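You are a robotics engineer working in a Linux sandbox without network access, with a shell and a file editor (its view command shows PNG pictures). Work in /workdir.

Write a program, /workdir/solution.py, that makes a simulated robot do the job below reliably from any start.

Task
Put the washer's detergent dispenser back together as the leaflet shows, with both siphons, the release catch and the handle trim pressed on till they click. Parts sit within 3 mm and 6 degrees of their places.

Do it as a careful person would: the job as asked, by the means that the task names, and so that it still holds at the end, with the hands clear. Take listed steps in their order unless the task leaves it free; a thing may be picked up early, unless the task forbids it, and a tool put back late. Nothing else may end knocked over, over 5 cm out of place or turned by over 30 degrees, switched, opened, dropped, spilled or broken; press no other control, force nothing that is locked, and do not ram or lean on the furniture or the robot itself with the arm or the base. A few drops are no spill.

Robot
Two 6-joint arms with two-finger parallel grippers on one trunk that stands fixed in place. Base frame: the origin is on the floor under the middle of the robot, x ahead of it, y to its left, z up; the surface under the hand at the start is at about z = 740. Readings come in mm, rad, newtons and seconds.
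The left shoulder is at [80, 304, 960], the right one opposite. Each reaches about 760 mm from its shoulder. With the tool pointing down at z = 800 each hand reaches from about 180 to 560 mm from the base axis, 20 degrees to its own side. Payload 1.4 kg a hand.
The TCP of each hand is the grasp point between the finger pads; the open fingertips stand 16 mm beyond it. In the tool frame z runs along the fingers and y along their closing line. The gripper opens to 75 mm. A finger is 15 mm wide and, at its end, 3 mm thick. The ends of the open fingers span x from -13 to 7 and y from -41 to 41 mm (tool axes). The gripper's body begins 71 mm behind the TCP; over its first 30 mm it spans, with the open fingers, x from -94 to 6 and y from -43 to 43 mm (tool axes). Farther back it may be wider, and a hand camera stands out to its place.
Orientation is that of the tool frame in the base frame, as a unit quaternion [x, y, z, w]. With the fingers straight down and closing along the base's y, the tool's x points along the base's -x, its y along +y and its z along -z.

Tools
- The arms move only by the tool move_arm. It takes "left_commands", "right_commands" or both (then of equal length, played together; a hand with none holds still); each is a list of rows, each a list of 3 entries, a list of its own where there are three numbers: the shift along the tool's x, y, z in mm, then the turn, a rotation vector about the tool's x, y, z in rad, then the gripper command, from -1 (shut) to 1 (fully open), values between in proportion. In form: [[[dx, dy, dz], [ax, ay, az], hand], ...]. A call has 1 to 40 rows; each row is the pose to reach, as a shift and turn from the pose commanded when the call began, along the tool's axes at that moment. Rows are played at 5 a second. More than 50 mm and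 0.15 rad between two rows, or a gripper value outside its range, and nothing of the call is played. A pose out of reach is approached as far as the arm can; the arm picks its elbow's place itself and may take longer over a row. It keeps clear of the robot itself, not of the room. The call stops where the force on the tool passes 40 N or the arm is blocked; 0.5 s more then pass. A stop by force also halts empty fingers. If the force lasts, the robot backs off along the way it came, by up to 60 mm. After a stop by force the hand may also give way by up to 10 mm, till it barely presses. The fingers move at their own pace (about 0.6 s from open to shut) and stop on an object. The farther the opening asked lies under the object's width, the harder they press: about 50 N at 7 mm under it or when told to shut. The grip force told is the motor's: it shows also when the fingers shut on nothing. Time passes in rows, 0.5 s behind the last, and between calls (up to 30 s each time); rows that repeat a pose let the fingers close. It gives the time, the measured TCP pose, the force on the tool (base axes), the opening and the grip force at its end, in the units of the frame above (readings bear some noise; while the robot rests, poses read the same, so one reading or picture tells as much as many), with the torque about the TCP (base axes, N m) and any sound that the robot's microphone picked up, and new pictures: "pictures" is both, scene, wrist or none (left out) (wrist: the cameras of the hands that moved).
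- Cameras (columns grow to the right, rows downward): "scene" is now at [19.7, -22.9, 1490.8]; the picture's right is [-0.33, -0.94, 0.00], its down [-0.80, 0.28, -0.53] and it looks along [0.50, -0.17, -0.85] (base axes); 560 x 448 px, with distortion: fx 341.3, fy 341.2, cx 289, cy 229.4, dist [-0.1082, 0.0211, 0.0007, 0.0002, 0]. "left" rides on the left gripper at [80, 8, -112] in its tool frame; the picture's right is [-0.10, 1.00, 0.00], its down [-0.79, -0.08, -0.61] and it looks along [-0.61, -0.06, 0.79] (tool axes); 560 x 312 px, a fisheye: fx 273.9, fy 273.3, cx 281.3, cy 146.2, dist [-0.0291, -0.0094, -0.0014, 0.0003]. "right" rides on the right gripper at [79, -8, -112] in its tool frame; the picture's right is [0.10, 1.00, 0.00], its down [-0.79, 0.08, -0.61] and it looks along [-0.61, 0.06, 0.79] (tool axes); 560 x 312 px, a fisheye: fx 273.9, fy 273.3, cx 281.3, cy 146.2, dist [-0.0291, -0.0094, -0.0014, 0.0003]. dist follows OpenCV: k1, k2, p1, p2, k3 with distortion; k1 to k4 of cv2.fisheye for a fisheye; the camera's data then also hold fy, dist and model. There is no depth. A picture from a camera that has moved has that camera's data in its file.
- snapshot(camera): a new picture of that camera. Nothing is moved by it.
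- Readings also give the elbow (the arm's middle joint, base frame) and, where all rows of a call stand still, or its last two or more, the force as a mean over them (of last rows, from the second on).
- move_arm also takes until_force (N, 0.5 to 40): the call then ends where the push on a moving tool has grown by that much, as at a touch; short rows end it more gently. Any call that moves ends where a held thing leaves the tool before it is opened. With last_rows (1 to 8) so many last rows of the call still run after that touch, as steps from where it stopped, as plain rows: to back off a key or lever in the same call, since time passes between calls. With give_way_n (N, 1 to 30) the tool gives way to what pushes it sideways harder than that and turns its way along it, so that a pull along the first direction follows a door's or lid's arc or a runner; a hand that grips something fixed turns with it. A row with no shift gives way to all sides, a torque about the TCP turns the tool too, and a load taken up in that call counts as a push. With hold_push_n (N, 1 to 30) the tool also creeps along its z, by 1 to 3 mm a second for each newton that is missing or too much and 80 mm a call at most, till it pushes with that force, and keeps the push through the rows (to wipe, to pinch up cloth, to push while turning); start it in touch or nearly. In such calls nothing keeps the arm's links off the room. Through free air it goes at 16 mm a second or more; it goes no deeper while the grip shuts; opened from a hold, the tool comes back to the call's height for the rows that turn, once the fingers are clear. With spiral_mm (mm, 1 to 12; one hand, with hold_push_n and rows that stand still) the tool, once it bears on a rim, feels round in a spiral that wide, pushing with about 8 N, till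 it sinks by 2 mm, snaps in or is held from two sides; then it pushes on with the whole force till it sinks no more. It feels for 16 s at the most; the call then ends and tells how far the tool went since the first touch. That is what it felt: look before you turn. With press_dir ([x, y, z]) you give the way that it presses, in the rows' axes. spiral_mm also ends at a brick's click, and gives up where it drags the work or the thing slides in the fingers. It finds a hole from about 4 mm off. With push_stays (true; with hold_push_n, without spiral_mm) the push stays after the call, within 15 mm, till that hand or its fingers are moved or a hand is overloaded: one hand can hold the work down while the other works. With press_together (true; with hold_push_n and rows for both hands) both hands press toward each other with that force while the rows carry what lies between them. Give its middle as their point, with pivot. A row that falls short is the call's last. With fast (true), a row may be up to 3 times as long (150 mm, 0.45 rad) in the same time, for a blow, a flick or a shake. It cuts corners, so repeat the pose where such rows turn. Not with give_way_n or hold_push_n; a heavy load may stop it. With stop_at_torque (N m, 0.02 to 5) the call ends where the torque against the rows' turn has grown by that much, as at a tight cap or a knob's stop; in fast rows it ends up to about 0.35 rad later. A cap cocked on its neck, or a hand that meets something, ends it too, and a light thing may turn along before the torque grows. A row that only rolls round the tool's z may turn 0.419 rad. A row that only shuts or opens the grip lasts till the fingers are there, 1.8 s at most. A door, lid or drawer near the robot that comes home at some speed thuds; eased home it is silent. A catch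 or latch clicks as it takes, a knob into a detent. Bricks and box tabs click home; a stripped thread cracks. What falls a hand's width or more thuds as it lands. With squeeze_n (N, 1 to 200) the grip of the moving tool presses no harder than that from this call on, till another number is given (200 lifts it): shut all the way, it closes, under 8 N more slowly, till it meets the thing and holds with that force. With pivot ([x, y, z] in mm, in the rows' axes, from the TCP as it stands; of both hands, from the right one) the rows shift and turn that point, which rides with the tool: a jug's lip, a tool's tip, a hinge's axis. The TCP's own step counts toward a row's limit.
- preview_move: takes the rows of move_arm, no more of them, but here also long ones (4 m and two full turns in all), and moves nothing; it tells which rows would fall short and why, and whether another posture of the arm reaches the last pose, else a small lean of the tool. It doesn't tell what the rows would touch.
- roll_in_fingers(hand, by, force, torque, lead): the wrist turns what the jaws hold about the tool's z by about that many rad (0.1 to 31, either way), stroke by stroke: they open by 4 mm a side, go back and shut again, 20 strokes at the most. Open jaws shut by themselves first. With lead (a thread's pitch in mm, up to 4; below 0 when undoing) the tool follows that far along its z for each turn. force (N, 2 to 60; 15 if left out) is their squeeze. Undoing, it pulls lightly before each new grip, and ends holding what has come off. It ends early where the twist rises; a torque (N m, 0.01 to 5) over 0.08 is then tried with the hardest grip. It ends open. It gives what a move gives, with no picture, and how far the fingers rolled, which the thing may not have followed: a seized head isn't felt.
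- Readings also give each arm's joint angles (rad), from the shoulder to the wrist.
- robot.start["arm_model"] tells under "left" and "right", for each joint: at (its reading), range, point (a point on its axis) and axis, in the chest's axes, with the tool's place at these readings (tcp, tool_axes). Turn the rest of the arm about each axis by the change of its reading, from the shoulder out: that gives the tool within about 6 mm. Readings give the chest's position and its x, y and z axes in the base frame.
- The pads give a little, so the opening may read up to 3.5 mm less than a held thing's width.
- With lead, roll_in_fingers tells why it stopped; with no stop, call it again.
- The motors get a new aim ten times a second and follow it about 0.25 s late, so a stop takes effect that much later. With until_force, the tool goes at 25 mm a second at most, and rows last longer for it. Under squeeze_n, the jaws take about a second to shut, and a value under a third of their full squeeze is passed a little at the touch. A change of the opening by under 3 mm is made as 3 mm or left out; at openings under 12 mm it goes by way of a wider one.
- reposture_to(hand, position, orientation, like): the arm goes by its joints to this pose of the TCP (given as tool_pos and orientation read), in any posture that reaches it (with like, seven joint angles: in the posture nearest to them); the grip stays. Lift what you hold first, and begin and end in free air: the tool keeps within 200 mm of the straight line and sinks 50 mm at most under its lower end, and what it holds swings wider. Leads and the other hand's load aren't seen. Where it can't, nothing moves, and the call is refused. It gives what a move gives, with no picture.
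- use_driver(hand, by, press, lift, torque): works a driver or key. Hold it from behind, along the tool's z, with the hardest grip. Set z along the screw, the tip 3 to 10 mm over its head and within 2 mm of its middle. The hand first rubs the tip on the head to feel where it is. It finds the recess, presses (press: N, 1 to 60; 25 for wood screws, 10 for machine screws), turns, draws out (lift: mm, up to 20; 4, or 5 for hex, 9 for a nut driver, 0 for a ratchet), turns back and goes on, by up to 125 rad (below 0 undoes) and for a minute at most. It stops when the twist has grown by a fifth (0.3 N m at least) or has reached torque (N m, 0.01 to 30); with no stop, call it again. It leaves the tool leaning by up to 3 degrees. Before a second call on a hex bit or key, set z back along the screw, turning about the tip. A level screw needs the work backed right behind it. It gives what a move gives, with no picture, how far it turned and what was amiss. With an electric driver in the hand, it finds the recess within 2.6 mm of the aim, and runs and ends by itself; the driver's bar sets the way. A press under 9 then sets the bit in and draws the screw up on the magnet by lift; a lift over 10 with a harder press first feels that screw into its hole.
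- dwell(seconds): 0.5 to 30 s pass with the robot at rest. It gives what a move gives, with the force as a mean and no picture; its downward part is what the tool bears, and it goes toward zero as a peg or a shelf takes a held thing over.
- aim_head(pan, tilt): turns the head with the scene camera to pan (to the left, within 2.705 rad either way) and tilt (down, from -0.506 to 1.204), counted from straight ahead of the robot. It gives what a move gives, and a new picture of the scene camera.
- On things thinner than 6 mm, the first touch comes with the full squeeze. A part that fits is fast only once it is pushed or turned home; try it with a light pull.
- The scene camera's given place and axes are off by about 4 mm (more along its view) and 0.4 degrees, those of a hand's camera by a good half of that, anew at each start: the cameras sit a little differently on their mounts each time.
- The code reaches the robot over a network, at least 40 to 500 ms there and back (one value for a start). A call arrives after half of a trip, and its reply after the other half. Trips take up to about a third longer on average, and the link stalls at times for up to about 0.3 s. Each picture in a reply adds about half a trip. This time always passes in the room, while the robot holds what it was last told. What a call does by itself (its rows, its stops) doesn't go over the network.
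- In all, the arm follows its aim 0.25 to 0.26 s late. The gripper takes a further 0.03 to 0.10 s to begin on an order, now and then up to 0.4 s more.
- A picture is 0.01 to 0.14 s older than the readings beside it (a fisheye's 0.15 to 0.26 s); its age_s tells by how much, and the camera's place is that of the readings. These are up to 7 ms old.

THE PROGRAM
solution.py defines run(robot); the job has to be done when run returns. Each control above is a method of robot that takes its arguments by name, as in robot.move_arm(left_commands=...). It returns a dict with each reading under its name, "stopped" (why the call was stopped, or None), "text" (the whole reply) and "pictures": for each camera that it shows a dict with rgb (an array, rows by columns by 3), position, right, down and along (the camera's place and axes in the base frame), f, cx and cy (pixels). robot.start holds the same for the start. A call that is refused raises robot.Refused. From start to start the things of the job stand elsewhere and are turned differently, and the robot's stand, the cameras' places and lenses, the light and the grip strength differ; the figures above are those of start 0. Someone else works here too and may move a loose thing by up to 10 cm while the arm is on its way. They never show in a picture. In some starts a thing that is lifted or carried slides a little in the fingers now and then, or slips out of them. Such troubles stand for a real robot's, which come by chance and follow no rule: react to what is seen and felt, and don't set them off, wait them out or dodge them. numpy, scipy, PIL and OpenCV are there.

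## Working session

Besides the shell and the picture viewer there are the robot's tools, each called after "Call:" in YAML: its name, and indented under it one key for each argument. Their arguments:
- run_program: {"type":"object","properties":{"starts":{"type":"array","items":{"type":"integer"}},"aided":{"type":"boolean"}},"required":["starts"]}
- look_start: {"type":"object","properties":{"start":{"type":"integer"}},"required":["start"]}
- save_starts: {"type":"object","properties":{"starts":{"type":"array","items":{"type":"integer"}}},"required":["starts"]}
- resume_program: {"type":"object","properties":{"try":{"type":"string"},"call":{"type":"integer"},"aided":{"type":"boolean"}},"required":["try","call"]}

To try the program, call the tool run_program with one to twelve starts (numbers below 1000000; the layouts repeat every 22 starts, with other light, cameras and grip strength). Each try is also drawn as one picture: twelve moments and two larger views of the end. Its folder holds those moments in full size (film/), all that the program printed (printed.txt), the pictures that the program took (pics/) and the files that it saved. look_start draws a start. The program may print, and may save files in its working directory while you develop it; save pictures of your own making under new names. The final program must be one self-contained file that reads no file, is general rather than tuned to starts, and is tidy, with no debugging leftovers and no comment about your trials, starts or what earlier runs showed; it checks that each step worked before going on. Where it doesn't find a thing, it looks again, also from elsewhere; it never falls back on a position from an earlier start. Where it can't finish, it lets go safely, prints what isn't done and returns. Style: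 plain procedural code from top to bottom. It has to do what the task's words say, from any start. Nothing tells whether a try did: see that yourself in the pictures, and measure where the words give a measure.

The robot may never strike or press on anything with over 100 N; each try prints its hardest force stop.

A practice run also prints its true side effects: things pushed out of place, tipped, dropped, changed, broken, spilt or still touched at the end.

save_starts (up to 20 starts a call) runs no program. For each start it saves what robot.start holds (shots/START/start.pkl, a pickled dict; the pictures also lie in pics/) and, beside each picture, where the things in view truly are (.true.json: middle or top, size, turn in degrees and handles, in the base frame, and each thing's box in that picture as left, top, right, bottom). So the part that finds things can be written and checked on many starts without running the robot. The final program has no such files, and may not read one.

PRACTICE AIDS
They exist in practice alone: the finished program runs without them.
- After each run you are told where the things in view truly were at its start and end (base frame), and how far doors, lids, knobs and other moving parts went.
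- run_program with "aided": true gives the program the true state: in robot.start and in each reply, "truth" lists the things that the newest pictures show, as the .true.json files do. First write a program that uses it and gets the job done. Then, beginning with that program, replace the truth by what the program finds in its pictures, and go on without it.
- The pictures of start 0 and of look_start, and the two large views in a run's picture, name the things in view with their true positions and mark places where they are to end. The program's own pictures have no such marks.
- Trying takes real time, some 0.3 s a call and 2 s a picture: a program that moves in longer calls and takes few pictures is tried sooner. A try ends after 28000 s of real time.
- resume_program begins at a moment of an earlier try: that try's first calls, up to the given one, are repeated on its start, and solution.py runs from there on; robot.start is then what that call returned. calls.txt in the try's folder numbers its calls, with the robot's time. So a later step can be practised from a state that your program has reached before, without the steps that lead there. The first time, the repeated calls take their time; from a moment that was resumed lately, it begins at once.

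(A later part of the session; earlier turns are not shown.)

```bash
cd /workdir && cat src/p7*.py
```

```text
# ---------------------------------------------------------------- planning

def finger_outline():
    """Points on one finger, with y counted outward from its pad."""
    points = []
    for z in (16, 12, 8, 4, 0, -4, -9, -14, -20, -26, -32, -38, -44, -50):
        back, thick = np.interp(-z, -FINGER[:, 0], FINGER[:, 1]), 2 + 0.39 * (16 - z)
        points += [(back, 0, z), (7.2, 0, z)] + [(x, thick, z) for x in np.linspace(back, 7.2, int((7.2 - back) / 9) + 2)]
    return np.array(points)


FINGER_POINTS = finger_outline()
PAD_POINTS = np.array([(x, 0, z) for x in (-4, -1, 2, 5) for z in (16, 14, 12, 9, 6)])
BODY_POINTS = np.concatenate([skin((-98, 8, -52, 52, -100, -56), 22), skin((66, 96, -22, 22, -130, -98), 22),
                              skin((8, 66, -20, 20, -125, -104), 30), skin((-85, 0, -40, 40, -260, -130), 45)])
DISPENSER_GROUND = skin((-96, 96, -112, 96, 0, 0), 12)
STEP_COST, HARD_TO_TAKE = 1.2, 5.5
LEAST_STEEP = -0.3  # how far down the fingers have to point at least
grasps = {}
strokes = []  # for each attempt to drag a thing: where it lay and in which direction it was drawn
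attempts = {}  # for the steps 'take' and 'seat' on a thing: the hand and its axes in each attempt since the last that worked


def finger_points(openings):
    points = FINGER_POINTS + np.asarray(openings, float)[..., None, None] * Y / 2
    return np.concatenate([points, points * (1, -1, 1)], -2)


def grasps_of(name):
    """All ways to hold a thing: the tool's pose in the thing's frame, the point held, the width there and a cost."""
    if name not in grasps:
        found = []
        for point, axis, width, cost in HOLDS[name]:
            for closing in (np.array(axis), -np.array(axis)):
                back = Y if closing[2] else Z
                for angle in np.arange(-180, 180, 10) if name in HOLLOW or closing[2] else np.arange(-130, 131, 10):
                    R = np.array([np.cross(back, closing), closing, -back]).T @ turn(Y * angle * DEG)
                    for depth in (2, 4.5, 7, 10):
                        T = pose(point + R[:, 2] * (depth - 16), R)
                        points = np.concatenate([finger_points(width + 4), finger_points(width + 16), BODY_POINTS])
                        if not within(SHAPE[name]['bulk'] + (-1.2, 1.2) * 3, apply(T, points)).any():
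                            found.append((T, point, width, cost + 0.03 * (10 - depth)))
        grasps[name] = dict(zip(('tool', 'point', 'width', 'cost'), map(np.array, zip(*found))))
    return grasps[name]


def obstacles(things):
    """Height maps in which the things are widened by a little and by a good margin."""
    top = heights(things)
    return cv2.dilate(top, disc(2)), cv2.dilate(top, disc(12))


def all_but(*names):
    return {name: T for name, T in places.items() if name not in names}


def headroom(points, top):
    return (points[..., 2] - top[cells(points)]).min(-1)


def postures(hand, target, leans, sides, rolls):
    """The tool's axes for an arm that points at a target, leaned outward and aside and rolled by so many degrees."""
    swing = turn(Z * np.arctan2(*(target - arm_base(hand))[1::-1]))
    return np.array([swing @ turn(-Y * lean * DEG) @ turn(X * side * DEG) @ DOWN @ turn(Z * roll * DEG)
                     for lean in leans for side in sides for roll in rolls])


def arm_cost(hand, T, lift):
    """How awkward it is for the arm to reach these tool poses and to rise from them."""
    joints, margin = room_to_move(hand, T)
    margin = np.minimum(margin, room_to_move(hand, shifted(T, Z * lift))[1])
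    lean, across = np.arccos(np.clip(-T[..., 2, 2], -1, 1)), np.clip(np.abs(joints[..., 0]) - 0.85, 0, 2) / 0.4
    return np.where(margin > 0.06, (lean / (55 * DEG)) ** 2 + across ** 2 + 1.2 * np.clip(1 - margin / 0.3, 0, 1) ** 2, np.inf)


def crowding(T, widths, maps, gaps):
    """How tight it is round the hand at these poses, and by how much the fingers can best open there."""
    costs, best = np.full(len(T), np.inf), np.zeros(len(T))
    for first in range(0, len(T), 500):
        some = np.arange(first, min(first + 500, len(T)))
        body = headroom(apply(T[some], BODY_POINTS), maps[1])
        some, body = some[body > 6], body[body > 6]
        for gap in gaps:
            points = apply(T[some], finger_points(np.minimum(widths[some] + gap, 75)))
            free = headroom(points, maps[0]) > 1.0
            some, body, points = some[free], body[free], points[free]
            costs[some] = 0.4 * (headroom(points, maps[1]) < 0) + 0.5 * np.clip(1 - body / 25, 0, 1) + 0.05 * (gaps[-1] - gap)
            best[some] = gap
    return costs, best


def off_the_table(T, widths, most):
    """These poses of the tool, raised by so much at most to keep its fingertips off the table."""
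    return shifted(T, Z * np.clip(TABLE_Z + 1.2 - apply(T, finger_points(widths + 8))[..., 2].min(1), 0, most)[:, None])


def slim_bite(name, by, tools):
    """A cost for grasps, with the tool at these poses in the thing's frame, in which a pad gets little more than an edge."""
    grasp, boxes = grasps_of(name), SHAPE[name]['bulk']
    point, across = grasp['point'][by, None], np.abs(grasp['tool'][by, None, :3, 1]) < 0.9
    held = ((point > boxes[:, 0::2] - 1) & (point < boxes[:, 1::2] + 1)).all(-1)
    wanted = np.minimum(np.where(across, (boxes[:, 1::2] - boxes[:, 0::2]) / 2, np.inf).min(-1), 8)
    bites = []
    for sign in (-1, 1):
        pad = apply(tools, PAD_POINTS + sign * Y * grasp['width'][by, None, None] / 2)[:, :, None]
        inside = np.where(across[:, None], np.minimum(pad - boxes[:, 0::2], boxes[:, 1::2] - pad), np.inf).min(-1).max(1)
        bites.append(np.where(held, inside / wanted, -1).max(1))
    return 8 * np.clip(1 - np.minimum(*bites), 0, 2) ** 2


def from_above(name, thing, propped):
    """The grasps in which the fingers point down. They close level too, unless there may be room under the thing."""
    T = thing @ grasps_of(name)['tool']
    return np.nonzero((T[:, 2, 2] < LEAST_STEEP) & ((np.abs(T[:, 2, 1]) < 0.06) | propped | (name == 'front panel')))[0]


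def failures(step, name, T):
    """For each hand and pose of the tool: how often a step on a thing has failed with the tool turned about so."""
    return sum(np.equal(list(hands), hand)[:, None] & (np.sum(axes * T[..., :3, :3], (-2, -1)) > 1 + 2 * np.cos(30 * DEG))
               for hand, axes in attempts.get((step, name), ()))


def holding_costs(name, poses, maps, lift=45, propped=False):
    """For each hand, pose of the thing and grasp: the cost of holding it so. Also the gap for the fingers."""
    grasp = grasps_of(name)
    costs, gap = np.full((2, len(poses), len(grasp['cost'])), np.inf, np.float32), np.zeros((len(poses), len(grasp['cost'])), np.float32)
    for at, thing in enumerate(poses):
        T, by = thing @ grasp['tool'], from_above(name, thing, propped)
        arm = np.array([arm_cost(hand, T[by], lift) for hand in hands])
        by, arm = by[np.isfinite(arm).any(0)], arm[:, np.isfinite(arm).any(0)]
        T = off_the_table(T[by], grasp['width'][by], 7) if name in PLATES else T[by]
        tight, gap[at, by] = crowding(T, grasp['width'][by], maps, (8, 16, 24))
        costs[:, at, by] = arm + tight + grasp['cost'][by] / 2
    return costs, gap


def picking_costs(name, maps):
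    """For each hand and grasp: the cost of taking the thing from its place, the tool's pose on it and the opening.

    Out at the arm's reach the fingers may meet a loose thing askew; it then turns into line as they shut.
    A plate that lies flat is taken by the very tips.
    """
    grasp, place = grasps_of(name), places[name]
    lift, propped = 55 if name in PLATES else 40, is_propped(name, place)
    costs, gap = holding_costs(name, place[None], maps, lift, propped)
    T = place @ grasp['tool']
    tools = inv(place) @ off_the_table(T, grasp['width'], 7 * (name in PLATES))
    costs, tools, opening = costs[:, 0], np.array([tools] * 2), np.array([grasp['width'] + gap[0]] * 2)
    usable = from_above(name, place, propped)
    yaws, tilts = (np.union1d(angles, np.negative(angles)) for angles in SKEWS.get(name, ((0,), (0,))))
    point, along = apply(place, grasp['point'][usable]), unit(np.cross(T[usable, :3, 1], Z))
    for awkward, yaw, tilt in sorted((0.8 + (yaw / 25) ** 2 + (tilt / 15) ** 2, yaw, tilt) for yaw in yaws for tilt in tilts):
        if awkward > costs.min() + 2.4:
            break
        R = turn(Z * yaw * DEG) @ turn(along * tilt * DEG)
        askew = pose(point - (R @ point[..., None])[..., 0], R) @ T[usable]
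        wide = grasp['width'][usable] + 0.5 * (abs(yaw) + abs(tilt))
        askew = off_the_table(askew, wide, 7 if name in PLATES else 2.5 + abs(tilt) / 6)
        tight, gap = crowding(askew, wide, maps, (8, 16))
        slim = slim_bite(name, usable, inv(place) @ askew)
        for k, hand in enumerate(hands):
            cost = arm_cost(hand, askew, lift) + tight + grasp['cost'][usable] / 2 + awkward + slim
            better = cost < costs[k, usable]
            chosen = usable[better]
            costs[k, chosen], tools[k, chosen], opening[k, chosen] = cost[better], inv(place) @ askew[better], (wide + gap)[better]
    return costs + failures('take', name, place @ tools), tools, np.minimum(opening, 75)


def seats_of(name):
    """The poses in the dispenser's frame in which the part is home."""
    count = 12 if name in SIPHONS else 1 if name == 'front panel' else 2
    return pose(PARTS[name][0], turn(np.arange(count)[:, None] * Z * 2 * np.pi / count))


def seat_crowding(name):
    """For each seat and grasp: how tight it is round the hand in the dispenser, and the gap that the fingers can open by."""
    body, order, grasp = pose((500, 0, TABLE_Z)), list(PARTS), grasps_of(name)
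    things = {other: body @ seats_of(other)[0] for other in order[:order.index(name)]}
    top = heights(dict(things, dispenser=body), np.full(MAP_SHAPE, TABLE_Z, np.float32))
    T = shifted((body @ seats_of(name)[:, None] @ grasp['tool']).reshape(-1, 4, 4), -Z * 4)
    costs, gap = np.full(len(T), np.inf), np.zeros(len(T))
    upright = T[:, 2, 2] < (-0.9 if name in CLICKING else -0.5)
    widths = np.tile(grasp['width'], len(seats_of(name)))[upright]
    costs[upright], gap[upright] = crowding(T[upright], widths, (cv2.dilate(top, disc(1)), cv2.dilate(top, disc(10))), (1, 5, 9))
    costs[gap < 5] = np.inf
    return costs.reshape(-1, len(grasp['cost'])), gap.reshape(-1, len(grasp['cost']))


def seating_costs(name, bodies, maps):
    """For each hand, pose of the dispenser, seat and grasp: the cost of fitting the part so."""
    grasp, (tight, _) = grasps_of(name), seat_crowding(name)
    seat, by = np.nonzero(np.isfinite(tight))
    tools, back = np.unique((seats_of(name)[seat] @ grasp['tool'][by]).round(4) + 0.0, axis=0, return_inverse=True)
    costs = np.zeros((2, len(bodies), len(tools)), np.float32)
    for at, body in enumerate(bodies):
        T = body @ tools
        lean = np.arccos(np.clip(-T[:, 2, 2], -1, 1))
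        blocked = headroom(apply(T, BODY_POINTS[::3]), maps[1]) < 6
        for k, hand in enumerate(hands):
            cost = arm_cost(hand, T, PARTS[name][1] + 35) + (lean / (30 * DEG)) ** 2
            if name in CLICKING:
                # To press, the arm needs short levers, and room toward the trunk for the pose that it is then sent to.
                out = np.linalg.norm((T[:, :3, 3] - arm_base(hand))[:, :2], axis=-1)
                cost += (out / 480) ** 2 + np.clip((345 - T[:, 0, 3]) / 22, 0, 5) ** 2
            costs[k, at] = np.where(blocked, np.inf, cost)
    return costs[:, :, back.ravel()] + (tight[seat, by] + grasp['cost'][by]).astype(np.float32), seat, by


def footprint(name):
    low, high = SHAPE[name]['corners'].min(0), SHAPE[name]['corners'].max(0)
    return skin(np.c_[low, high], max(12, SHAPE[name]['size'].max() / 12))


def distance_to(mask):
    return cv2.distanceTransform((~mask).astype(np.uint8), cv2.DIST_L2, 3) * CELL


def room_to_take_plates():
    """The cells that a hand covers low down when it takes the plates, which may stand far out, in the easiest way."""
    mask = np.zeros(MAP_SHAPE, bool)
    for name in PLATES:
        if name in places and name not in seated:
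            costs, tools, _ = picking_costs(name, obstacles(all_but('dispenser', *PARTS)))
            points = apply(places[name] @ tools[np.unravel_index(costs.argmin(), costs.shape)], BODY_POINTS)
            if np.isfinite(costs.min()) and points[:, 2].min() < TABLE_Z + 95:
                mask |= ground_under(points[points[:, 2] < TABLE_Z + 95])
    return mask


def free_poses(name, keep_clear):
    """Ways to put the part down on bare table, with a cost for being near other things or walls."""
    space = distance_to((heights(all_but(name)) > TABLE_Z) | ~room['bare'] | keep_clear)
    spots = [(x, y) for x in range(250, 620, 45) for y in range(-495, 500, 45) if space[cells(np.array((x, y)))] > 25]
    ups = [up for up in RESTS[name] if up[2] > places[name][2, 2] - 0.3]
    poses = np.array([resting(name, up, yaw, spot) for spot in spots for up in ups for yaw in np.arange(12) * np.pi / 6]).reshape(-1, 4, 4)
    gap, walls = space[cells(apply(poses, footprint(name)))].min(1), distance_to(room['floor'] > 1000)[cells(poses[:, :3, 3])]
    costs = np.where(gap > 18, np.clip(1 - gap / 60, 0, 1) + np.clip(2.5 - walls / 60, 0, 2) + 1.5 * (name in PLATES), np.inf)
    chosen = np.random.default_rng(0).permutation(np.nonzero(np.isfinite(costs))[0])[:600]
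    return poses[chosen], costs[chosen]


def cheapest_chain(pick, put, remaining, extra):
    """The first move of the cheapest chain of moves; gives its whole cost, the hand, the grasp and the pose's number.

    A chain ends at a pose for what remains to be done from there, and each pose on the way costs its extra.
    """
    for _ in range(3):
        onward = (put + (remaining + extra)[:, None]).min(1)
        remaining = np.minimum(remaining, (put + onward[:, None]).min((0, 2)) + STEP_COST)
    total = pick[:, None] + put + (remaining + extra)[:, None]
    hand, at, by = np.unravel_index(total.argmin(), total.shape)
    return total.min(), hand, by, at


def move_of(name, picking, hand, by, goal, gap, home):
    grasp = grasps_of(name)
    return {'name': name, 'hand': list(hands)[hand], 'pick': picking[1][hand, by], 'opening': picking[2][hand, by],
            'held': grasp['tool'][by], 'point': grasp['point'][by], 'width': grasp['width'][by], 'goal': goal, 'gap': gap, 'home': home}


def plan_part(name, body, keep_clear=None):
    """The next move that brings a part toward its seat in the dispenser at this pose, or only aside from some cells."""
    maps, aside = obstacles(all_but(name)), keep_clear is not None
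    picking = picking_costs(name, maps)
    seating, seat, by = seating_costs(name, body[None], obstacles(all_but('dispenser', name, *(PARTS if aside else seated))))
    seating[:, 0] += 0.7 * failures('seat', name, body @ seats_of(name)[seat] @ grasps_of(name)['tool'][by])
    direct = picking[0][:, by] + seating[:, 0]
    best, move = np.inf, None
    if not aside and np.isfinite(direct).any():
        best, (hand, k) = direct.min(), np.unravel_index(direct.argmin(), direct.shape)
        move = move_of(name, picking, hand, by[k], seats_of(name)[seat[k]], seat_crowding(name)[1][seat[k], by[k]], True)
    if best > picking[0].min() + seating.min() + STEP_COST + 0.6 or aside:
        poses, extra = free_poses(name, room_to_take_plates() | (keep_clear if aside else False))
        if len(poses):
            put, gap = holding_costs(name, poses, maps)
            remaining = (put[:, :, by] + seating).min((0, 2)) + STEP_COST
            cost, hand, grasp, at = cheapest_chain(picking[0], put, np.minimum(remaining, 50 if aside else np.inf), extra)
            if cost < best:
                best, move = cost, move_of(name, picking, hand, grasp, poses[at], gap[at, grasp], False)
    LOG('plan', name, '%.1f' % best, describe(move))  # DEV
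    return move


def fingertip_poses(name):
    """Ways to rest the shut fingertips on top of a thing, best first: rows of cost, hand and the tool's pose."""
    sides = places[name][:3, :3] * SHAPE[name]['size']
    spots = middle_of(name) + np.outer((0, -0.2, 0.2), sides[:, np.linalg.norm(sides[:2], axis=0).argmax()])
    spots[:, 2] = cv2.dilate(heights({name: places[name]}), disc(2))[cells(spots)]
    around, whole, found = obstacles(all_but(name))[0], obstacles(places)[1], []
    for hand in hands:
        R = postures(hand, spots[0], range(0, 71, 5), (-10, 0, 10), range(-115, 116, 23))
        tips = R @ (1.5, 0, 16) * (1, 1, 0) + Z * (finger_points(0) @ R[:, 2].T).min(0)[:, None]
        for spot, off_middle in zip(spots, (0, 0.7, 0.7)):
            T = pose(spot - tips, R)
            body = headroom(apply(T, BODY_POINTS), whole)
            cost = arm_cost(hand, T, 35) + off_middle + np.clip(1 - body / 15, 0, 1)
            usable = np.isfinite(cost) & (body > 3) & (headroom(apply(T, finger_points(0)), around) > 1)
            found += [(cost[k], hand, T[k]) for k in np.nonzero(usable)[0]]
    return sorted(found, key=lambda row: row[0])[:60]


def plan_dragging(name):
    """How to draw a low thing that is hard to take to where that is easier: the hand, its pose on the thing and the way.

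    Across its narrow side is best, since a thing that the fingertips slide on may still tip over that way.
    """
    start, maps = places[name], obstacles(all_but(name))
    body, points = apply(start, footprint(name)), np.concatenate([finger_points(0), BODY_POINTS])
    hardship = picking_costs(name, maps)[0].min() + 2 * len(attempts.get(('take', name), ()))
    if hardship < HARD_TO_TAKE or body[:, 2].max() > TABLE_Z + 40 or is_over_dispenser(name):
        return None
    best, plan, touches = np.inf, None, fingertip_poses(name)
    in_vain = [direction for spot, direction in strokes if np.linalg.norm(spot - middle_of(name)) < 10]
    for way in [turn(Z * angle) @ X * length for angle in np.arange(12) * np.pi / 6 for length in (45, 90)]:
        steps = np.linspace(0.3, 1, 6)[:, None, None] * way
        if (maps[0][cells(body + steps)] > body[:, 2].min() + 3).any() or not room['table'][cells(body + 1.3 * way)].all():
            continue
        free = [row for row in touches if np.isfinite(arm_cost(row[1], shifted(row[2], way), 35))
                and headroom(apply(row[2], points) + steps, maps[0]).min() > 1]
        if free:
            cost, hand, touch = free[0]
            places[name] = shifted(start, way)
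            cost += min(picking_costs(name, maps)[0].min(), 20) + 2 * np.mean(~room['bare'][cells(body + way)])
            cost += np.linalg.norm(middle_of(name) - arm_base(hand)) / 200 + np.ptp(body @ unit(way)) / 15
            cost += sum(direction @ unit(way) > 0.9 for direction in in_vain)
            places[name] = start
            if cost < best:
                best, plan = cost, (hand, inv(start) @ touch, way)
    LOG('plan drag', name, '%.1f' % best, len(touches), plan and (plan[0], lean_of(start @ plan[1]), room_to_move(plan[0], start @ plan[1]), plan[2]))  # DEV
    return plan


def plan_laying_by(hand, tilt=0):
    """A free place where the hand can put down what it holds, at a tilt about its x, and the gap that the fingers can open by."""
    state = hands[hand]
    poses, costs = free_poses(state['load'], room_to_take_plates())
    poses = shifted(poses @ pose(axes=turn(X * tilt)), Z * abs(np.sin(tilt)) * SHAPE[state['load']]['size'][1] / 2)
    T = shifted(poses, Z * (2 + 6 * abs(tilt))) @ inv(state['held'])
    tight, gap = crowding(T, np.full(len(T), state['width']), obstacles(all_but(state['load'])), (8, 16, 24))
    costs = costs + tight + arm_cost(hand, T, 45)
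    return (poses[costs.argmin()], gap[costs.argmin()]) if np.isfinite(costs).any() else (state['origin'], 8)


def in_the_way(mask):
    """The loose parts that lie on or by some cells."""
    space = distance_to(mask)
    loose = [name for name in PARTS if name in places and name not in seated]
    return [name for name in loose if space[cells(apply(places[name], footprint(name)))].min() < 18]


def plan_dispenser(worth):
    """The next move toward the pose where the dispenser is best worked on, if that is worth so much."""
    todo, needed = [name for name in PARTS if name not in seated], room_to_take_plates()
    fixed = obstacles(all_but('dispenser', *PARTS))
    space = distance_to((fixed[0] > TABLE_Z) | ~room['table'] | needed)
    bodies = np.array([resting('dispenser', Z, yaw, (x, y)) for x in range(280, 530, 30) for y in range(-320, 321, 40)
                       for yaw in np.arange(18) * np.pi / 9])
    bodies = np.concatenate([places['dispenser'][None], bodies[space[cells(apply(bodies, DISPENSER_GROUND))].min(1) > 12]])
    ground = cells(apply(bodies, DISPENSER_GROUND))
    work, extra = 40.0 * needed[ground].any(1), np.full(len(bodies), STEP_COST)
    for name in todo:
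        seating, _, by = seating_costs(name, bodies, fixed)
        pick = picking_costs(name, obstacles(all_but(name)))[0] if name in places else np.zeros((2, len(grasps_of(name)['cost'])))
        easiest = np.minimum(pick.min(1), 8)
        regrasped = np.minimum(easiest + STEP_COST + 1, easiest[::-1] + STEP_COST + 2.5) + 3 * (name in PLATES)
        work += np.minimum((np.minimum(pick[:, by], regrasped[:, None])[:, None] + seating).min((0, 2)), 40)
        if name in places:
            gap = distance_to(ground_under(apply(places[name], footprint(name))))[ground].min(1)
            work += 0.5 * np.clip(1 - gap / 50, 0, 1)
            extra += (gap < 18) * (8 if name in PLATES else 4 if name == 'front panel' else 1.5)
    picking = picking_costs('dispenser', obstacles(all_but('dispenser')))
    put, gap = holding_costs('dispenser', bodies, fixed)
    cost, hand, by, at = cheapest_chain(picking[0], put, work, extra)
    LOG('work pose: stay %.1f move %.1f there %.1f' % (work[0], cost, work[at]))  # DEV
    if cost + worth >= work[0]:
        return None
    move = move_of('dispenser', picking, hand, by, bodies[at], gap[at, by], False)
    LOG(describe(move))  # DEV
    return move
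```

```bash
cd /workdir && grep -n "" runs/046_start371/printed.txt | grep -v "^[0-9]*:\.\.\.\." | tail -60 | cut -c1-220
```

```text
201:  press 18 [ 0.2  1.5 15.7] [-2.6 -2.8 -3.9] False
202:   >> heard: snap [ 0.6  0.8 17.9] t=686
203:  press 20 [ 0.6  0.8 17.9] [-3.4  1.8 -4.8] True
204:  home? release catch 0.98 [ 0.4 -0.1  0. ][ 0. -0. -1.]
205:#106 SEATED release catch clicked True t=692
206:inspect gel flap left 0.93 [440.8 413.6 779.5] [-0. -0.  1.]
207:#107 plan gel flap 0.8 left w4+24 lean -10->-10 skew 0 roll 49->-92 m 0.49 0.37 to SEAT up [ 0. -0.  1.] yaw 131 gap 9
208:  close in 4.454746073443971
209:  pick 0.90 [-4.9  1.6 48.9][ 0.3  0.6 -0.8] anchor [-0.7  0.7  0.2]
210:#108   pick 0.86 [-1.6 -1.1 21.4][ 0.1 -0.2  0.2] anchor [-0.7 -0.6  0. ]
211:#109   pick 0.90 [ 2.  -1.   0.3][-0.4 -0.   0.5] anchor [-0.8 -1.2 -0. ]
212:#110   pick 0.86 [-0.7  0.3  0.5][-0.2 -0.  -0.1] anchor [-0.8 -1.3 -0. ]
213:#111   shut 3.1 [-0.3  0.  -0.3][ 0.  -0.1 -0. ]
214:    slid? 0.86 0.86 [np.int64(53), np.int64(53)] [ 0.   0.  -0.1][-0.   0.  -0.1]
215:  lifted 0.86 3.1 [-0.3  0.  -0.4][ 0.  -0.1 -0. ]
216:#112   ins 0.99 0.99 [ 0.7 -2.8 69.1] [1.  0.5 0. ] hand 3.1 [-0.   0.   0.1][-0.   0.   0.1]
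217:#113   ins 0.99 0.96 [ 0.1  0.5 55.4] [-0.3  0.4  0.1] hand 3.1 [ 0.  -0.1  0.1][-0.1  0.   0.1]
218:#114   ins 0.99 0.97 [-0.8  1.8 55.6] [-0.6  0.  -0.1] hand 3.1 [ 0.  -0.   0.2][-0.1  0.   0.1]
219:#115   ins 0.99 0.96 [ 0.1  0.7 53.1] [ 0.  -0.2 -0.2] hand 3.1 [ 0.  -0.   0.1][-0.1  0.   0.1]
220:#116   tap [0. 0.] [ 0.3 -0.6 38.9] level 45.0
221:  ins 0.97 0.99 [ 0.2 -0.1  0.5] [ 0.  -0.4  0.3] hand 3.1 [ 0.  -0.1  0.1][ 0.  0. -0.]
222:#117   home? gel flap 0.84 [-0.3 -0.1  0. ][ 0.  -0.  -0.6]
223:#118 SEATED gel flap clicked False t=753
224:inspect bleach baffle left 0.81 [415.3 316.9 779.2] [ 0. -0.  1.]
225:#119 plan bleach baffle 0.0 left w4+24 lean 0->1 skew 0 roll 66->84 m 0.77 0.55 to SEAT up [-0.  0.  1.] yaw -48 gap 9
226:  close in 37.89928315205634
227:  pick 0.91 [-1.1  1.  49.5][-0.2  0.5 -0.4] anchor [ 0.2 -0.1 -0.1]
228:#120   pick 0.93 [ 0.7 -0.1 20.1][ 0.4 -0.3  0. ] anchor [ 0.1 -0.4 -0.4]
229:#121   pick 0.92 [1.  0.3 0.8][-0.2 -0.2  0.2] anchor [-0.5 -0.8 -0.3]
230:#122   shut 3.1 [ 1.4  0.  -0.3][ 0.  -0.1 -0. ]
231:  lifted 0.95 3.1 [ 1.2  0.1 -0.6][ 0.2 -0.2  0. ]
232:#123   ins 0.99 0.98 [-3.8 -0.9 76.7] [-0.4  0.7 -0. ] hand 3.1 [-0.1 -0.1 -0.3][ 0.1 -0.1 -0. ]
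233:#124   ins 0.97 0.98 [-0.8  0.1 52.6] [ 0.2  0.6 -0.1] hand 3.1 [-0.1 -0.1 -0.1][ 0.1 -0.1 -0. ]
234:#125   ins 0.96 0.96 [ 2.2  0.6 53.1] [-0.1 -0.1  0.1] hand 3.1 [-0.1 -0.1 -0.2][ 0.1 -0.2 -0. ]
235:#126   ins 0.96 0.96 [ 2.8 -1.5 50.6] [-0.5 -0.5  0. ] hand 3.1 [ 0.1 -0.   0.4][-0.   0.2  0. ]
236:#127   ins 0.99 0.97 [-1.9  0.9 51.7] [ 0.3 -0.1  0.1] hand 3.1 [-0.1 -0.1 -0.1][ 0.1 -0.2 -0. ]
237:#128   tap [0. 0.] [-0.5  0.1 40.8] level 45.0
238:  ins 0.96 0.95 [ 3.2 -1.2 51.1] [-0.  -0.3 -0. ] hand 3.1 [-0.1 -0.1 -0.2][ 0.1 -0.1 -0. ]
239:#129   ins 0.97 0.98 [ 1.   1.3 54.5] [ 0.3  0.1 -0. ] hand 3.1 [-0.1 -0.1 -0.1][ 0.1 -0.2 -0. ]
240:#130   tap [0.2 0. ] [ 1.6  2.6 43.3] level 44.0
241:  ins 0.97 0.98 [ 0.1 -0.9 49.1] [-0.4 -0.2 -0.1] hand 3.1 [-0.1 -0.1 -0.2][ 0.1 -0.1 -0. ]
242:#131   tap [ 0.8 -0.5] [-0.7  0.5 43.4] level 43.3
243:  ins 0.97 0.95 [ 1.3  0.1 54.2] [ 0.2  0.3 -0. ] hand 3.1 [-0.1 -0.1 -0.2][ 0.  -0.2 -0. ]
244:#132   tap [ 2.  -0.5] [ 0.5 -1.  35.4] level 43.3
245:  ins 0.95 0.89 [0.7 0.4 0.2] [ 0.7 -0.4 -0.1] hand 3.1 [ 0. -0.  0.][ 0. -0. -0.]
246:#133   home? bleach baffle 0.94 [ 0.   0.5 -0. ][-0.1  0.  -0.5]
247:#134 SEATED bleach baffle clicked False t=821
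248:inspect front panel left 0.37 [493.8 333.4 760. ] [ 0. -1. -0.]
249:#135 inspect front panel left 0.49 [495.2 306.  781.8] [ 0. -0.  1.]
250:#136 room front panel 1.00 [487.5 302.4 782.5]
251:#137 inspect front panel left 0.56 [503.5 309.8 782.4] [-0.  0.  1.]
252:#138 inspect front panel left 0.44 [582.3 413.4 754.4] [-0. -1. -0.]
253:#139 room front panel 0.68 [426.5 354.  760.5]
254:#140 inspect front panel left 0.48 [429.5 350.6 760.5] [-0.  1.  0.]
255:#141 inspect front panel left 0.41 [431.5 337.5 761.4] [-0.  1.  0.]
256:#142 room front panel 0.70 [505.5 327.  760.5]
257:#143 inspect front panel left 0.48 [493.2 364.6 759.9] [-0. -1.  0.]
258:#144 inspect front panel left 0.48 [515.1 355.1 761.1] [-0.  1. -0.]
259:#145 Not fitted: front panel, handle trim
260:t=943 
```

```bash
cd /workdir && python tmp/mv.py 560 3 "046_371:135,136,137,138,139,141:front panel" && cat tmp/mv.py | head -50; sed -n 1,25p runs/046_start371/printed.txt | cut -c1-200
```

```text
import sys; A=sys.argv; __name__='x'; exec(open('/workdir/dev/view.py').read())
# mv.py size cols RUN:idx,idx:name[%*!] ...
ims=[]; cache={}
for a in A[3:]:
    run,idx,spec=a.split(':'); raw=spec.endswith('!'); spec=spec.rstrip('!'); full=spec.endswith('*'); pad=45 if spec.endswith('%') else 14; spec=spec.rstrip('*%')
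    if run not in cache: cache={run:views(run.replace('_','_start'))}
    for i in idx.split(','):
        v=revive(cache[run][int(i)]); ims.append(show(v,[named(k) for k in spec.split('+')],int(A[1]),'%s %s %s'%(run,i,v['tag']),raw,full,pad))
cv2.imwrite('/workdir/tmp/v.png',tile(ims,int(A[2])))
room leaflet 0.86 [822.9 213.5 869.6]
room dispenser 0.69 [560.8  71.9 765. ]
room front panel 0.99 [491.3 304.4 776.5]
room rest 0.92 [464.2 351.5 750. ]
room gel flap 0.80 [437.9 408.1 778.5]
room bleach baffle 0.87 [413.2 313.4 778.5]
room softener cover 0.81 [ 658.6 -216.7  753. ]
room release catch 1.00 [ 294.5 -119.4  751. ]
room blue siphon 0.91 [361.8 200.3 749. ]
room green siphon 0.99 [ 493.6 -240.5  749. ]
room handle trim 1.00 [ 502.3 -134.4  747. ]
#0 work pose: stay 139.3 move 16.3 there 14.6
left w4+24 lean 20->20 skew 0 roll 20->-10 m 0.49 1.15 to [400.  -0.] up [0. 0. 1.] yaw -50 gap 24
calib left dispenser 1 [562.7  68.6 741. ] [ 0.  -0.1  0.1  0.3 -0.4 -0. ] [1.5 1.3 0.1]
#1 calib left dispenser 2 [563.3  72.2 742.2] [ 0.1 -0.5  0.4  0.5 -0.  -0. ] [ 3.1  0.4 -2.3]
#2 calib left rest 3 [465.4 352.8 738.5] [ 0.  -0.1  0.4  0.1 -0.2 -0.1] [2.3 0.5 2.4]
#3 calib left rest 4 [466.4 353.7 739.8] [ 0.  -0.1  0.3  0.  -0.2  0.1] [1.5 0.8 1.8]
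#4 calib left dispenser 5 [562.5  69.3 744.5] [-0.   0.   0.4 -0.3 -0.2  0. ] [1.3 0.6 3.5]
#5   pick 0.93 [ 5.2 -3.1 45.8][-0.1 -0.2  0.1] anchor [ 2.5 -1.7  4.4]
#6   pick 0.91 [ 2.8  0.4 18.5][-0.  -0.4 -0. ] anchor [ 2.4 -1.7  4.3]
#7   pick 0.92 [2.  2.6 0.5][-0.   0.6 -0.1] anchor [ 2.2 -1.6  4.5]
#8   pick 0.92 [-0.6  0.9  0.3][ 0.2 -0.  -0.2] anchor [2.9 0.1 4.4]
#9   shut 6.1 [-0.2 -0.   0.1][-0.   0.2  0. ]
  lifted 0.94 6.1 [-0.1 -1.6 -0.4][0.6 0.1 0.3]
#10   over spot 0.96 6.1 [ 0.1 -1.6 -0.5][ 0.6 -0.1  0.4]
```

View /workdir/tmp/v.png

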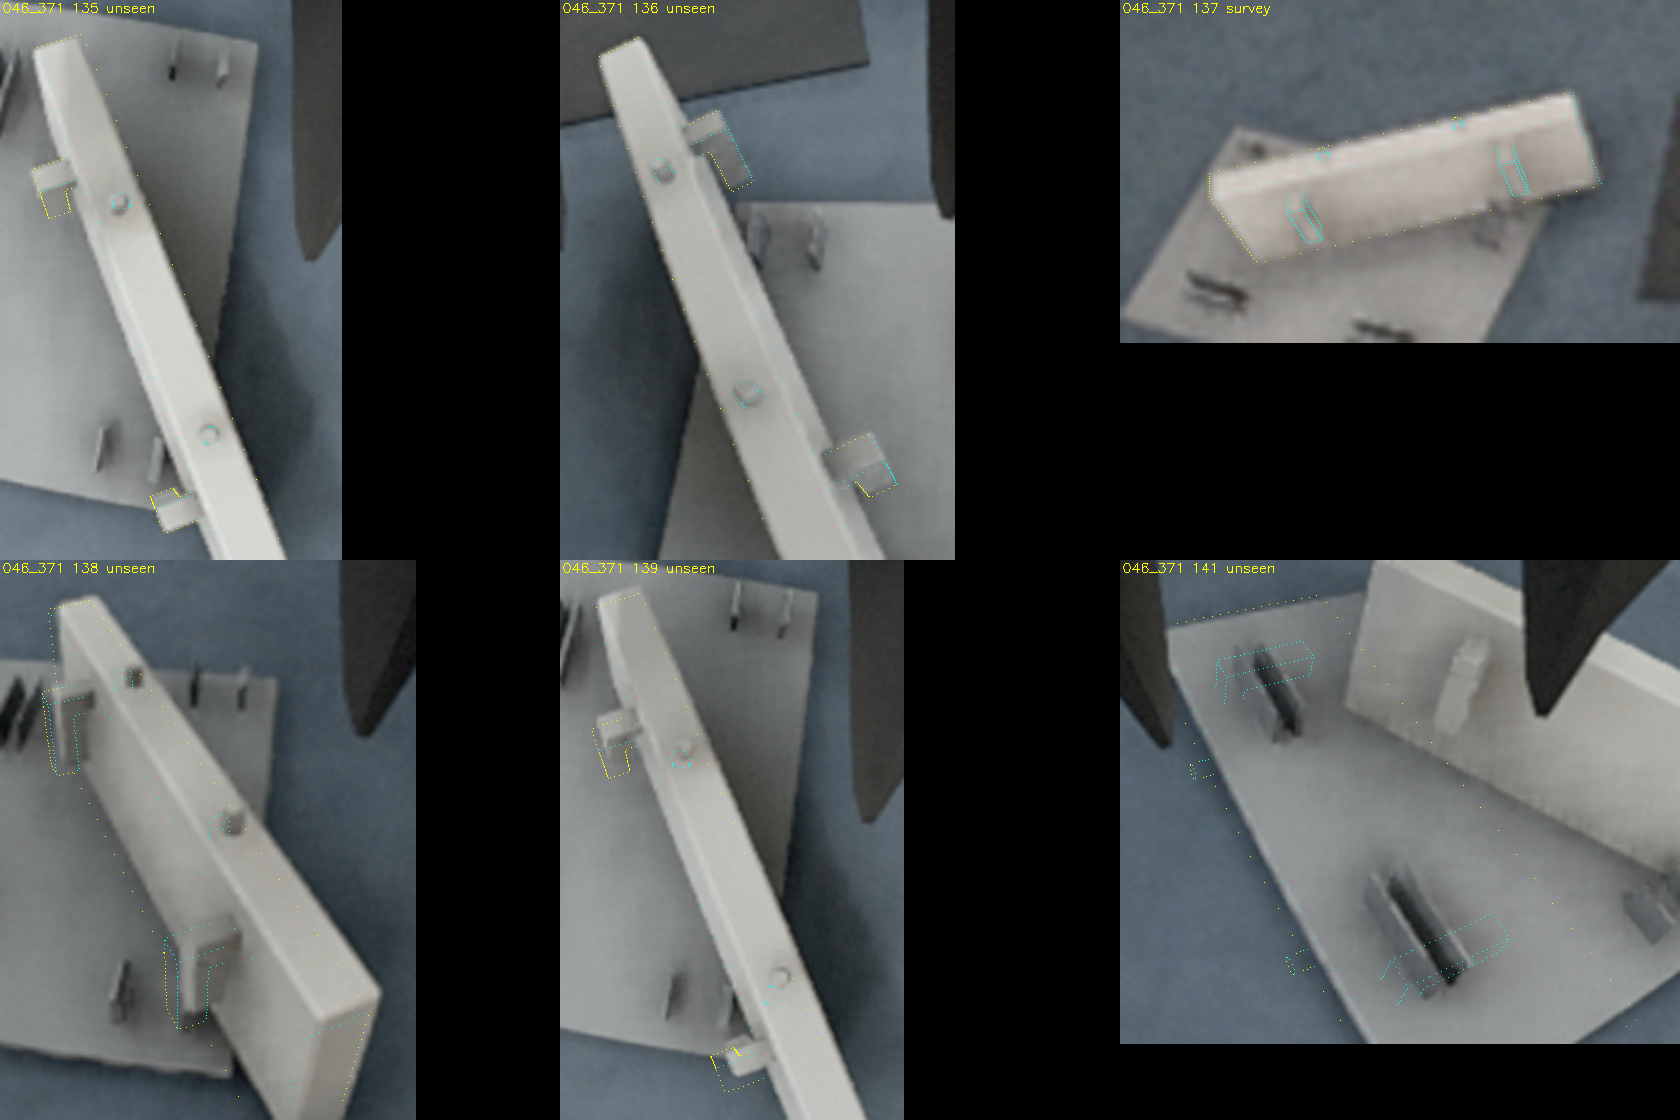

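```bash
cd /workdir && cat src/p6*.py
```

```text
# ---------------------------------------------------------------- the room

CELL, MAP_CORNER, MAP_SHAPE = 2.0, np.array([-100.0, -900.0]), (620, 900)
GRID = np.dstack([*(np.indices(MAP_SHAPE) * CELL + MAP_CORNER[:, None, None] + CELL / 2), np.full(MAP_SHAPE, TABLE_Z)])
room = {'bare': np.zeros(MAP_SHAPE, bool), 'floor': np.full(MAP_SHAPE, TABLE_Z + 160, np.float32)}
ruled_out = []


def cells(points):
    index = ((points[..., :2] - MAP_CORNER) / CELL).astype(int)
    return np.clip(index[..., 0], 0, MAP_SHAPE[0] - 1), np.clip(index[..., 1], 0, MAP_SHAPE[1] - 1)


def disc(radius):
    size = 2 * int(round(radius / CELL)) + 1
    return cv2.getStructuringElement(cv2.MORPH_ELLIPSE, (size, size))


def hull_of(mask):
    return cv2.fillConvexPoly(np.zeros(mask.shape, np.uint8), cv2.convexHull(cv2.findNonZero(mask.astype(np.uint8))), 1) > 0


def ground_under(points):
    """The cells under the hull of some points."""
    mask = np.zeros(MAP_SHAPE, bool)
    mask[cells(points)] = True
    return hull_of(mask)


def blue_of_table(view):
    blue = cv2.GaussianBlur(view['log'][..., 2] - view['log'][..., 0], (0, 0), 1) > 0.2
    _, labels, sizes, _ = cv2.connectedComponentsWithStats(cv2.morphologyEx(blue.astype(np.uint8), cv2.MORPH_OPEN, disc(4)))
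    return labels == 1 + sizes[1:, cv2.CC_STAT_AREA].argmax()


def see_table(view):
    """Notes where the table is bare and how far it goes. Beyond it and the robot there may be walls."""
    pixels = project(view, apply(inv(view['pose']), GRID.reshape(-1, 3))).reshape(*MAP_SHAPE, 2)
    room['bare'] |= (sample(blue_of_table(view).astype(np.float32), pixels) > 0.5) & in_picture(view, pixels)
    room['table'] = hull_of(room['bare'])
    x, y = GRID[..., 0], np.abs(GRID[..., 1])
    room['floor'] = np.where(hull_of(room['table'] | ((x < 300) & (y < 530))), TABLE_Z, 1400).astype(np.float32)
    room['floor'][(x < 160) & (y < 410)] = 895


def heights(things, floor=None):
    """The height of whatever stands on each cell."""
    top = (room['floor'] if floor is None else floor).copy()
    for name, T in things.items():
        points = apply(T, SHAPE[name]['skin'])
        np.maximum.at(top, cells(points), points[:, 2].astype(np.float32))
    return top


def resting(name, up, yaw, spot):
    """The pose of a thing that rests with its middle over a spot: on the table, on the slotted rest or in the dispenser."""
    R, level = turn(Z * yaw) @ turn(aligning(np.array(up, float) + 1e-9 * X, Z)), TABLE_Z
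    if name in PARTS and is_over('rest', spot):
        level += 6
    elif name in PARTS and is_over('dispenser', spot):
        level = places['dispenser'][2, 3] + 3
    middle, lowest = R @ SHAPE[name]['middle'], (SHAPE[name]['corners'] @ R[2]).min()
    return pose((spot[0] - middle[0], spot[1] - middle[1], level - lowest), R)


def is_over(base, spot, margin=0):
    return base in places and (np.abs(apply(inv(places[base]), (*spot[:2], TABLE_Z))[:2]) < SHAPE[base]['size'][:2] / 2 + margin).all()


def is_over_dispenser(name):
    x, y, _ = apply(inv(places['dispenser']), middle_of(name)) if name in PARTS and 'dispenser' in places else np.full(3, np.inf)
    return abs(x) < 78 and -112 < y < 95


def is_on_guide(name):
    return is_over_dispenser(name) and np.linalg.norm(apply(inv(places['dispenser']), middle_of(name))[:2] - PARTS[name][0][:2]) < 8


def settled(name, T):
    """The nearest of a thing's ways to rest."""
    R = T[:3, :3]
    if name in SIPHONS and abs(R[2, 2]) < 0.7:
        R = np.array([Z, unit(np.cross(R[:, 2], Z)), unit(R[:, 2] * (1, 1, 0))]).T
    elif name in PLATES and R[2, :2].min() < -0.7:
        R = R @ HALF_TURN[:3, :3]
    up = max(RESTS[name], key=lambda up: R[2] @ up)
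    spin = turn(aligning(R @ up, Z)) @ R @ resting(name, up, 0, (0, 0))[:3, :3].T
    return resting(name, up, np.arctan2(spin[1, 0], spin[0, 0]), apply(T, SHAPE[name]['middle']))


def settle(name):
    place(name, settled(name, places[name]))


def is_propped(name, T):
    """Whether a part at this pose lies on or against something, rather than in one of its ways to rest."""
    rest, middle = settled(name, T), SHAPE[name]['middle']
    axis = 2 if name in SIPHONS else slice(3)
    tilt = np.abs(np.abs(T[2, axis]) - np.abs(rest[2, axis])).max()
    return name in PARTS and (tilt > 0.12 or apply(T - rest, middle)[2] > 12)


def unexplained(view, name):
    """A map of where the picture shows something of the thing's colour that isn't yet known."""
    like, table = likeness(view, name), blue_of_table(view)
    weight = like.copy() if name in HUES else (~table & (like > np.median(like[table]) + 0.4)).astype(np.float32)
    known = [(T, SHAPE[other]['corners']) for other, T in places.items()
             if other != name and (other != 'rest' or name == 'handle trim') and (name not in HUES or other == 'leaflet')]
    if name in SIPHONS and 'dispenser' in places:
        known += [(places['dispenser'], skin((x - 8, x + 8, y - 8, y + 8, low, high), 99)) for x, y, _, low, high in POSTS]
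    for T, corners in known:
        cv2.fillConvexPoly(weight, cv2.convexHull(project(view, apply(inv(view['pose']) @ T, corners)).astype(np.int32)), 0)
    return weight


def likely_spots(view, name):
    """Points over the table where the thing may be."""
    width = np.sort(SHAPE[name]['size'])[1] * view['f'] / (view['pose'][2, 3] - TABLE_Z + 100)
    weight = cv2.GaussianBlur(unexplained(view, name) * hull_of(blue_of_table(view)), (0, 0), min(width / 4, 3 if name in HUES else 8))
    level, least, spots = TABLE_Z + min(SHAPE[name]['size'][2] / 2, 130), max(0.04, 0.25 * weight.max()), []
    while weight.max() > least and len(spots) < 24:
        pixel = cv2.minMaxLoc(weight)[3]
        cv2.circle(weight, pixel, int(np.clip(width / 2, 9, 30)), 0, -1)
        ray, eye = view['pose'][:3, :3] @ rays(view, pixel), view['pose'][:3, 3]
        if ray[2] < -0.3:
            spots.append(eye + ray * (level - eye[2]) / ray[2])
    return spots


def may_lie(name, T):
    """Whether a thing may lie so: not under or behind the leaflet or in the dispenser's walls, nor where it was sought in vain."""
    middle = apply(T, SHAPE[name]['middle'])
    x, y, _ = apply(inv(places['leaflet']), middle) if name != 'leaflet' and 'leaflet' in places else np.full(3, np.inf)
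    if name in PARTS and is_over('dispenser', middle, 20):
        if within(SHAPE['dispenser']['bulk'], apply(inv(places['dispenser']) @ T, SHAPE[name]['edges'][:, 0])).mean() > 0.25:
            return False
    return not (abs(x) < 235 and y > -15) and all(np.linalg.norm(middle - spot) > 25 for spot in ruled_out)


def locate(view, name, spots, reach, ups):
    """Tries every turn of the thing, in each way to rest, within reach mm of the spots; gives the best fit and its pose."""
    set_screens(view, name)
    to_camera, size = inv(view['pose']), SHAPE[name]['size'].max()
    scale = view['f'] / np.linalg.norm(spots[0] - view['pose'][:3, 3])
    step, count = np.clip(max(size / 25, reach / 20) * scale, 1.2, 6), 36 if size > 80 else 18
    fits, level = [(0.0, 0.0, resting(name, ups[0], 0, spots[0]))], spread((30, 30, 2), 1, to_camera)[:3, :3]
    for up in ups:
        guesses = [to_camera @ resting(name, up, yaw, spot) for spot in spots for yaw in np.arange(count) * 2 * np.pi / count]
        found = [view['pose'] @ T for _, T, _ in search(view, name, guesses, level, reach * scale, step)]
        for T in [T for T in found if may_lie(name, T)][:8 if len(ups) == 1 else 5]:
            middle = apply(T, SHAPE[name]['middle'])
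            turns = [turned(T, Z * angle / count, middle) for angle in (-2, 0, 2)]
            T, fit, _ = best_fit(view, name, turns, pose(middle), 6 / scale, (8, 8, 2), (0.8, 0.8, 5))
            fits.append((fit + sum(row[0] for row in search(view, name, [to_camera @ T], level, 0, 1.5)), fit, T))
    return max(fits, key=lambda item: item[0])[1:]


def colour_patch(view, name):
    """The pixels of a large patch of a part's colour that lies on the table near its known place."""
    if (name, 'patch') not in view['maps']:
        _, labels, sizes, centres = cv2.connectedComponentsWithStats((unexplained(view, name) > 0.5).astype(np.uint8))
        eye, sight = view['pose'][:3, 3], rays(view, centres) @ view['pose'][:3, :3].T
        spots, sizes = eye + sight * (TABLE_Z + 30 - eye[2]) / np.minimum(sight[:, 2:], -0.01), np.r_[0, sizes[1:, cv2.CC_STAT_AREA]]
        away = np.linalg.norm(spots - middle_of(name), axis=1)
        merit = np.minimum(sizes, 2000) / (60 + away) * ((sizes > 150) & (away < 160) & room['table'][cells(spots)])
        view['maps'][name, 'patch'] = np.argwhere((labels > 0) & (labels == merit.argmax()))[:, ::-1]
    return view['maps'][name, 'patch']


def credible(view, name, fit, T):
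    """A fit with its pose, rated lower where it leaves much of the part's colour unexplained, or little of the trim in sight."""
    seen = inv(view['pose']) @ T
    if name == 'handle trim':
        fit *= min(1, outline(view, name, seen)[4] / 0.6)
    elif name in HUES and len(colour_patch(view, name)):
        points, (u, v) = apply(seen, SHAPE[name]['skin'][::3]), colour_patch(view, name).T
        pixels = project(view, points[~screened(view, seen, points)]).astype(np.int32)
        covered = np.zeros(view['rgb'].shape[:2], np.uint8)
        if len(pixels):
            cv2.fillConvexPoly(covered, cv2.convexHull(pixels), 1)
        fit *= min(1, 0.2 + covered[v, u].mean())
    return fit, T


def colour_shows(view, name):
    """Whether a part's colour fills much of its outline, as it does also where gloss hides its edges."""
    pixels = project(view, apply(inv(view['pose']) @ places[name], SHAPE[name]['skin'][::7]))
    return name in HUES and np.mean(sample(likeness(view, name), pixels) * in_picture(view, pixels)) > 0.4


def poses_like(view, name, patch, attitudes):
    """For each attitude the pose in which the thing is about as wide as a patch of pixels in all directions, the likest first."""
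    eye, sight = view['pose'][:3, 3], rays(view, patch) @ view['pose'][:3, :3].T
    ahead = unit(sight.mean(0))
    ways = turn(np.arange(16)[:, None] * ahead * np.pi / 8) @ unit(np.cross(ahead, X))
    points = SHAPE[name]['edges'][::3, 0] if name in SIPHONS else SHAPE[name]['corners']
    points, far = (points - SHAPE[name]['middle']) @ np.swapaxes(attitudes, 1, 2), (TABLE_Z + 40 - eye[2]) / ahead[2]
    seen, model = (sight @ ways.T / (sight @ ahead)[:, None]).max(0), (points @ ways.T / (far + points @ ahead)[..., None]).max(1)
    centred = np.eye(16) - ways @ ways.T / 8
    scale = model @ centred @ seen / np.sum(model @ centred * model, 1)
    rest = seen - scale[:, None] * model
    middle = eye + (ahead + rest @ ways / 8) * far / scale[:, None]
    height = middle[:, 2] + points[..., 2].min(1) - TABLE_Z
    order = np.argsort(np.abs(rest @ centred).mean(1) + (np.abs(height - 32) > 45))
    return pose(middle - attitudes @ SHAPE[name]['middle'], attitudes)[order]


def locate_propped(view, name):
    """Fits a coloured part to its patch, level on the dispenser's rim or in any attitude; gives the best fit and its pose."""
    patch, eye, to_camera, fits = colour_patch(view, name), view['pose'][:3, 3], inv(view['pose']), []
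    level = np.array([resting(name, up, yaw, (0, 0))[:3, :3] for up in RESTS[name] for yaw in np.arange(72) * np.pi / 36])
    guesses = [(T, 0.12, 10, 10) for T in poses_like(view, name, patch, Rotation.random(4000, random_state=0).as_matrix())[:24]]
    for T in poses_like(view, name, patch, level)[:24]:
        middle, rise = apply(T, SHAPE[name]['middle']), places['dispenser'][2, 3] + 50 - apply(T, SHAPE[name]['corners'])[:, 2].min()
        if abs(rise) < 20 and is_over('dispenser', middle, 10):
            guesses.append((shifted(T, (middle - eye) * rise / (middle - eye)[2]), 0, 2, 4))
    props = obstacles(all_but(name))[1]
    for T, unlikely, millimetres, degrees in guesses:
        known = spread((8, 8, millimetres), (degrees, degrees, 10), inv(T) @ pose(apply(T, SHAPE[name]['middle'])))
        T, fit, _ = refine(view, name, to_camera @ T, to_camera @ T, known, (8, 6, 4, 3, 2, 2, 1.5))
        T = view['pose'] @ T
        points = apply(T, SHAPE[name]['edges'][:, 0])
        borne = (props[cells(points)] > np.maximum(points[:, 2] - 8, TABLE_Z)).any() and points[:, 2].min() > TABLE_Z - 8
        unlikely += 0.2 * (name == 'softener cover' and T[2, 2] < 0)
        fits.append(credible(view, name, (fit - unlikely) * borne * may_lie(name, T), T))
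    return max(fits, key=lambda item: item[0])


def see_room(view, names):
    """Looks for the named things in a picture that shows much of the table."""
    for name in names:
        spots, reach = likely_spots(view, name), np.clip(np.sort(SHAPE[name]['size'])[1] / 2, 14, 70)
        best = 0.5
        for ups in (RESTS[name][:1], RESTS[name][1:]):
            if spots and ups and best < 0.7:
                fit, T = locate(view, name, spots, reach, ups)
                if fit > best:
                    best, places[name] = fit + 0.1 * (fit < 0.6), T
                    settle(name)
        LOG('room', name, '%.2f' % best, middle_of(name) if name in places else None)  # DEV
    plates = [middle_of(name) for name in PLATES if name in places]
    if 'rest' in names and 'rest' in places and plates and apply(inv(places['rest']), plates)[:, 1].mean() > 0:
        places['rest'] = places['rest'] @ HALF_TURN
```

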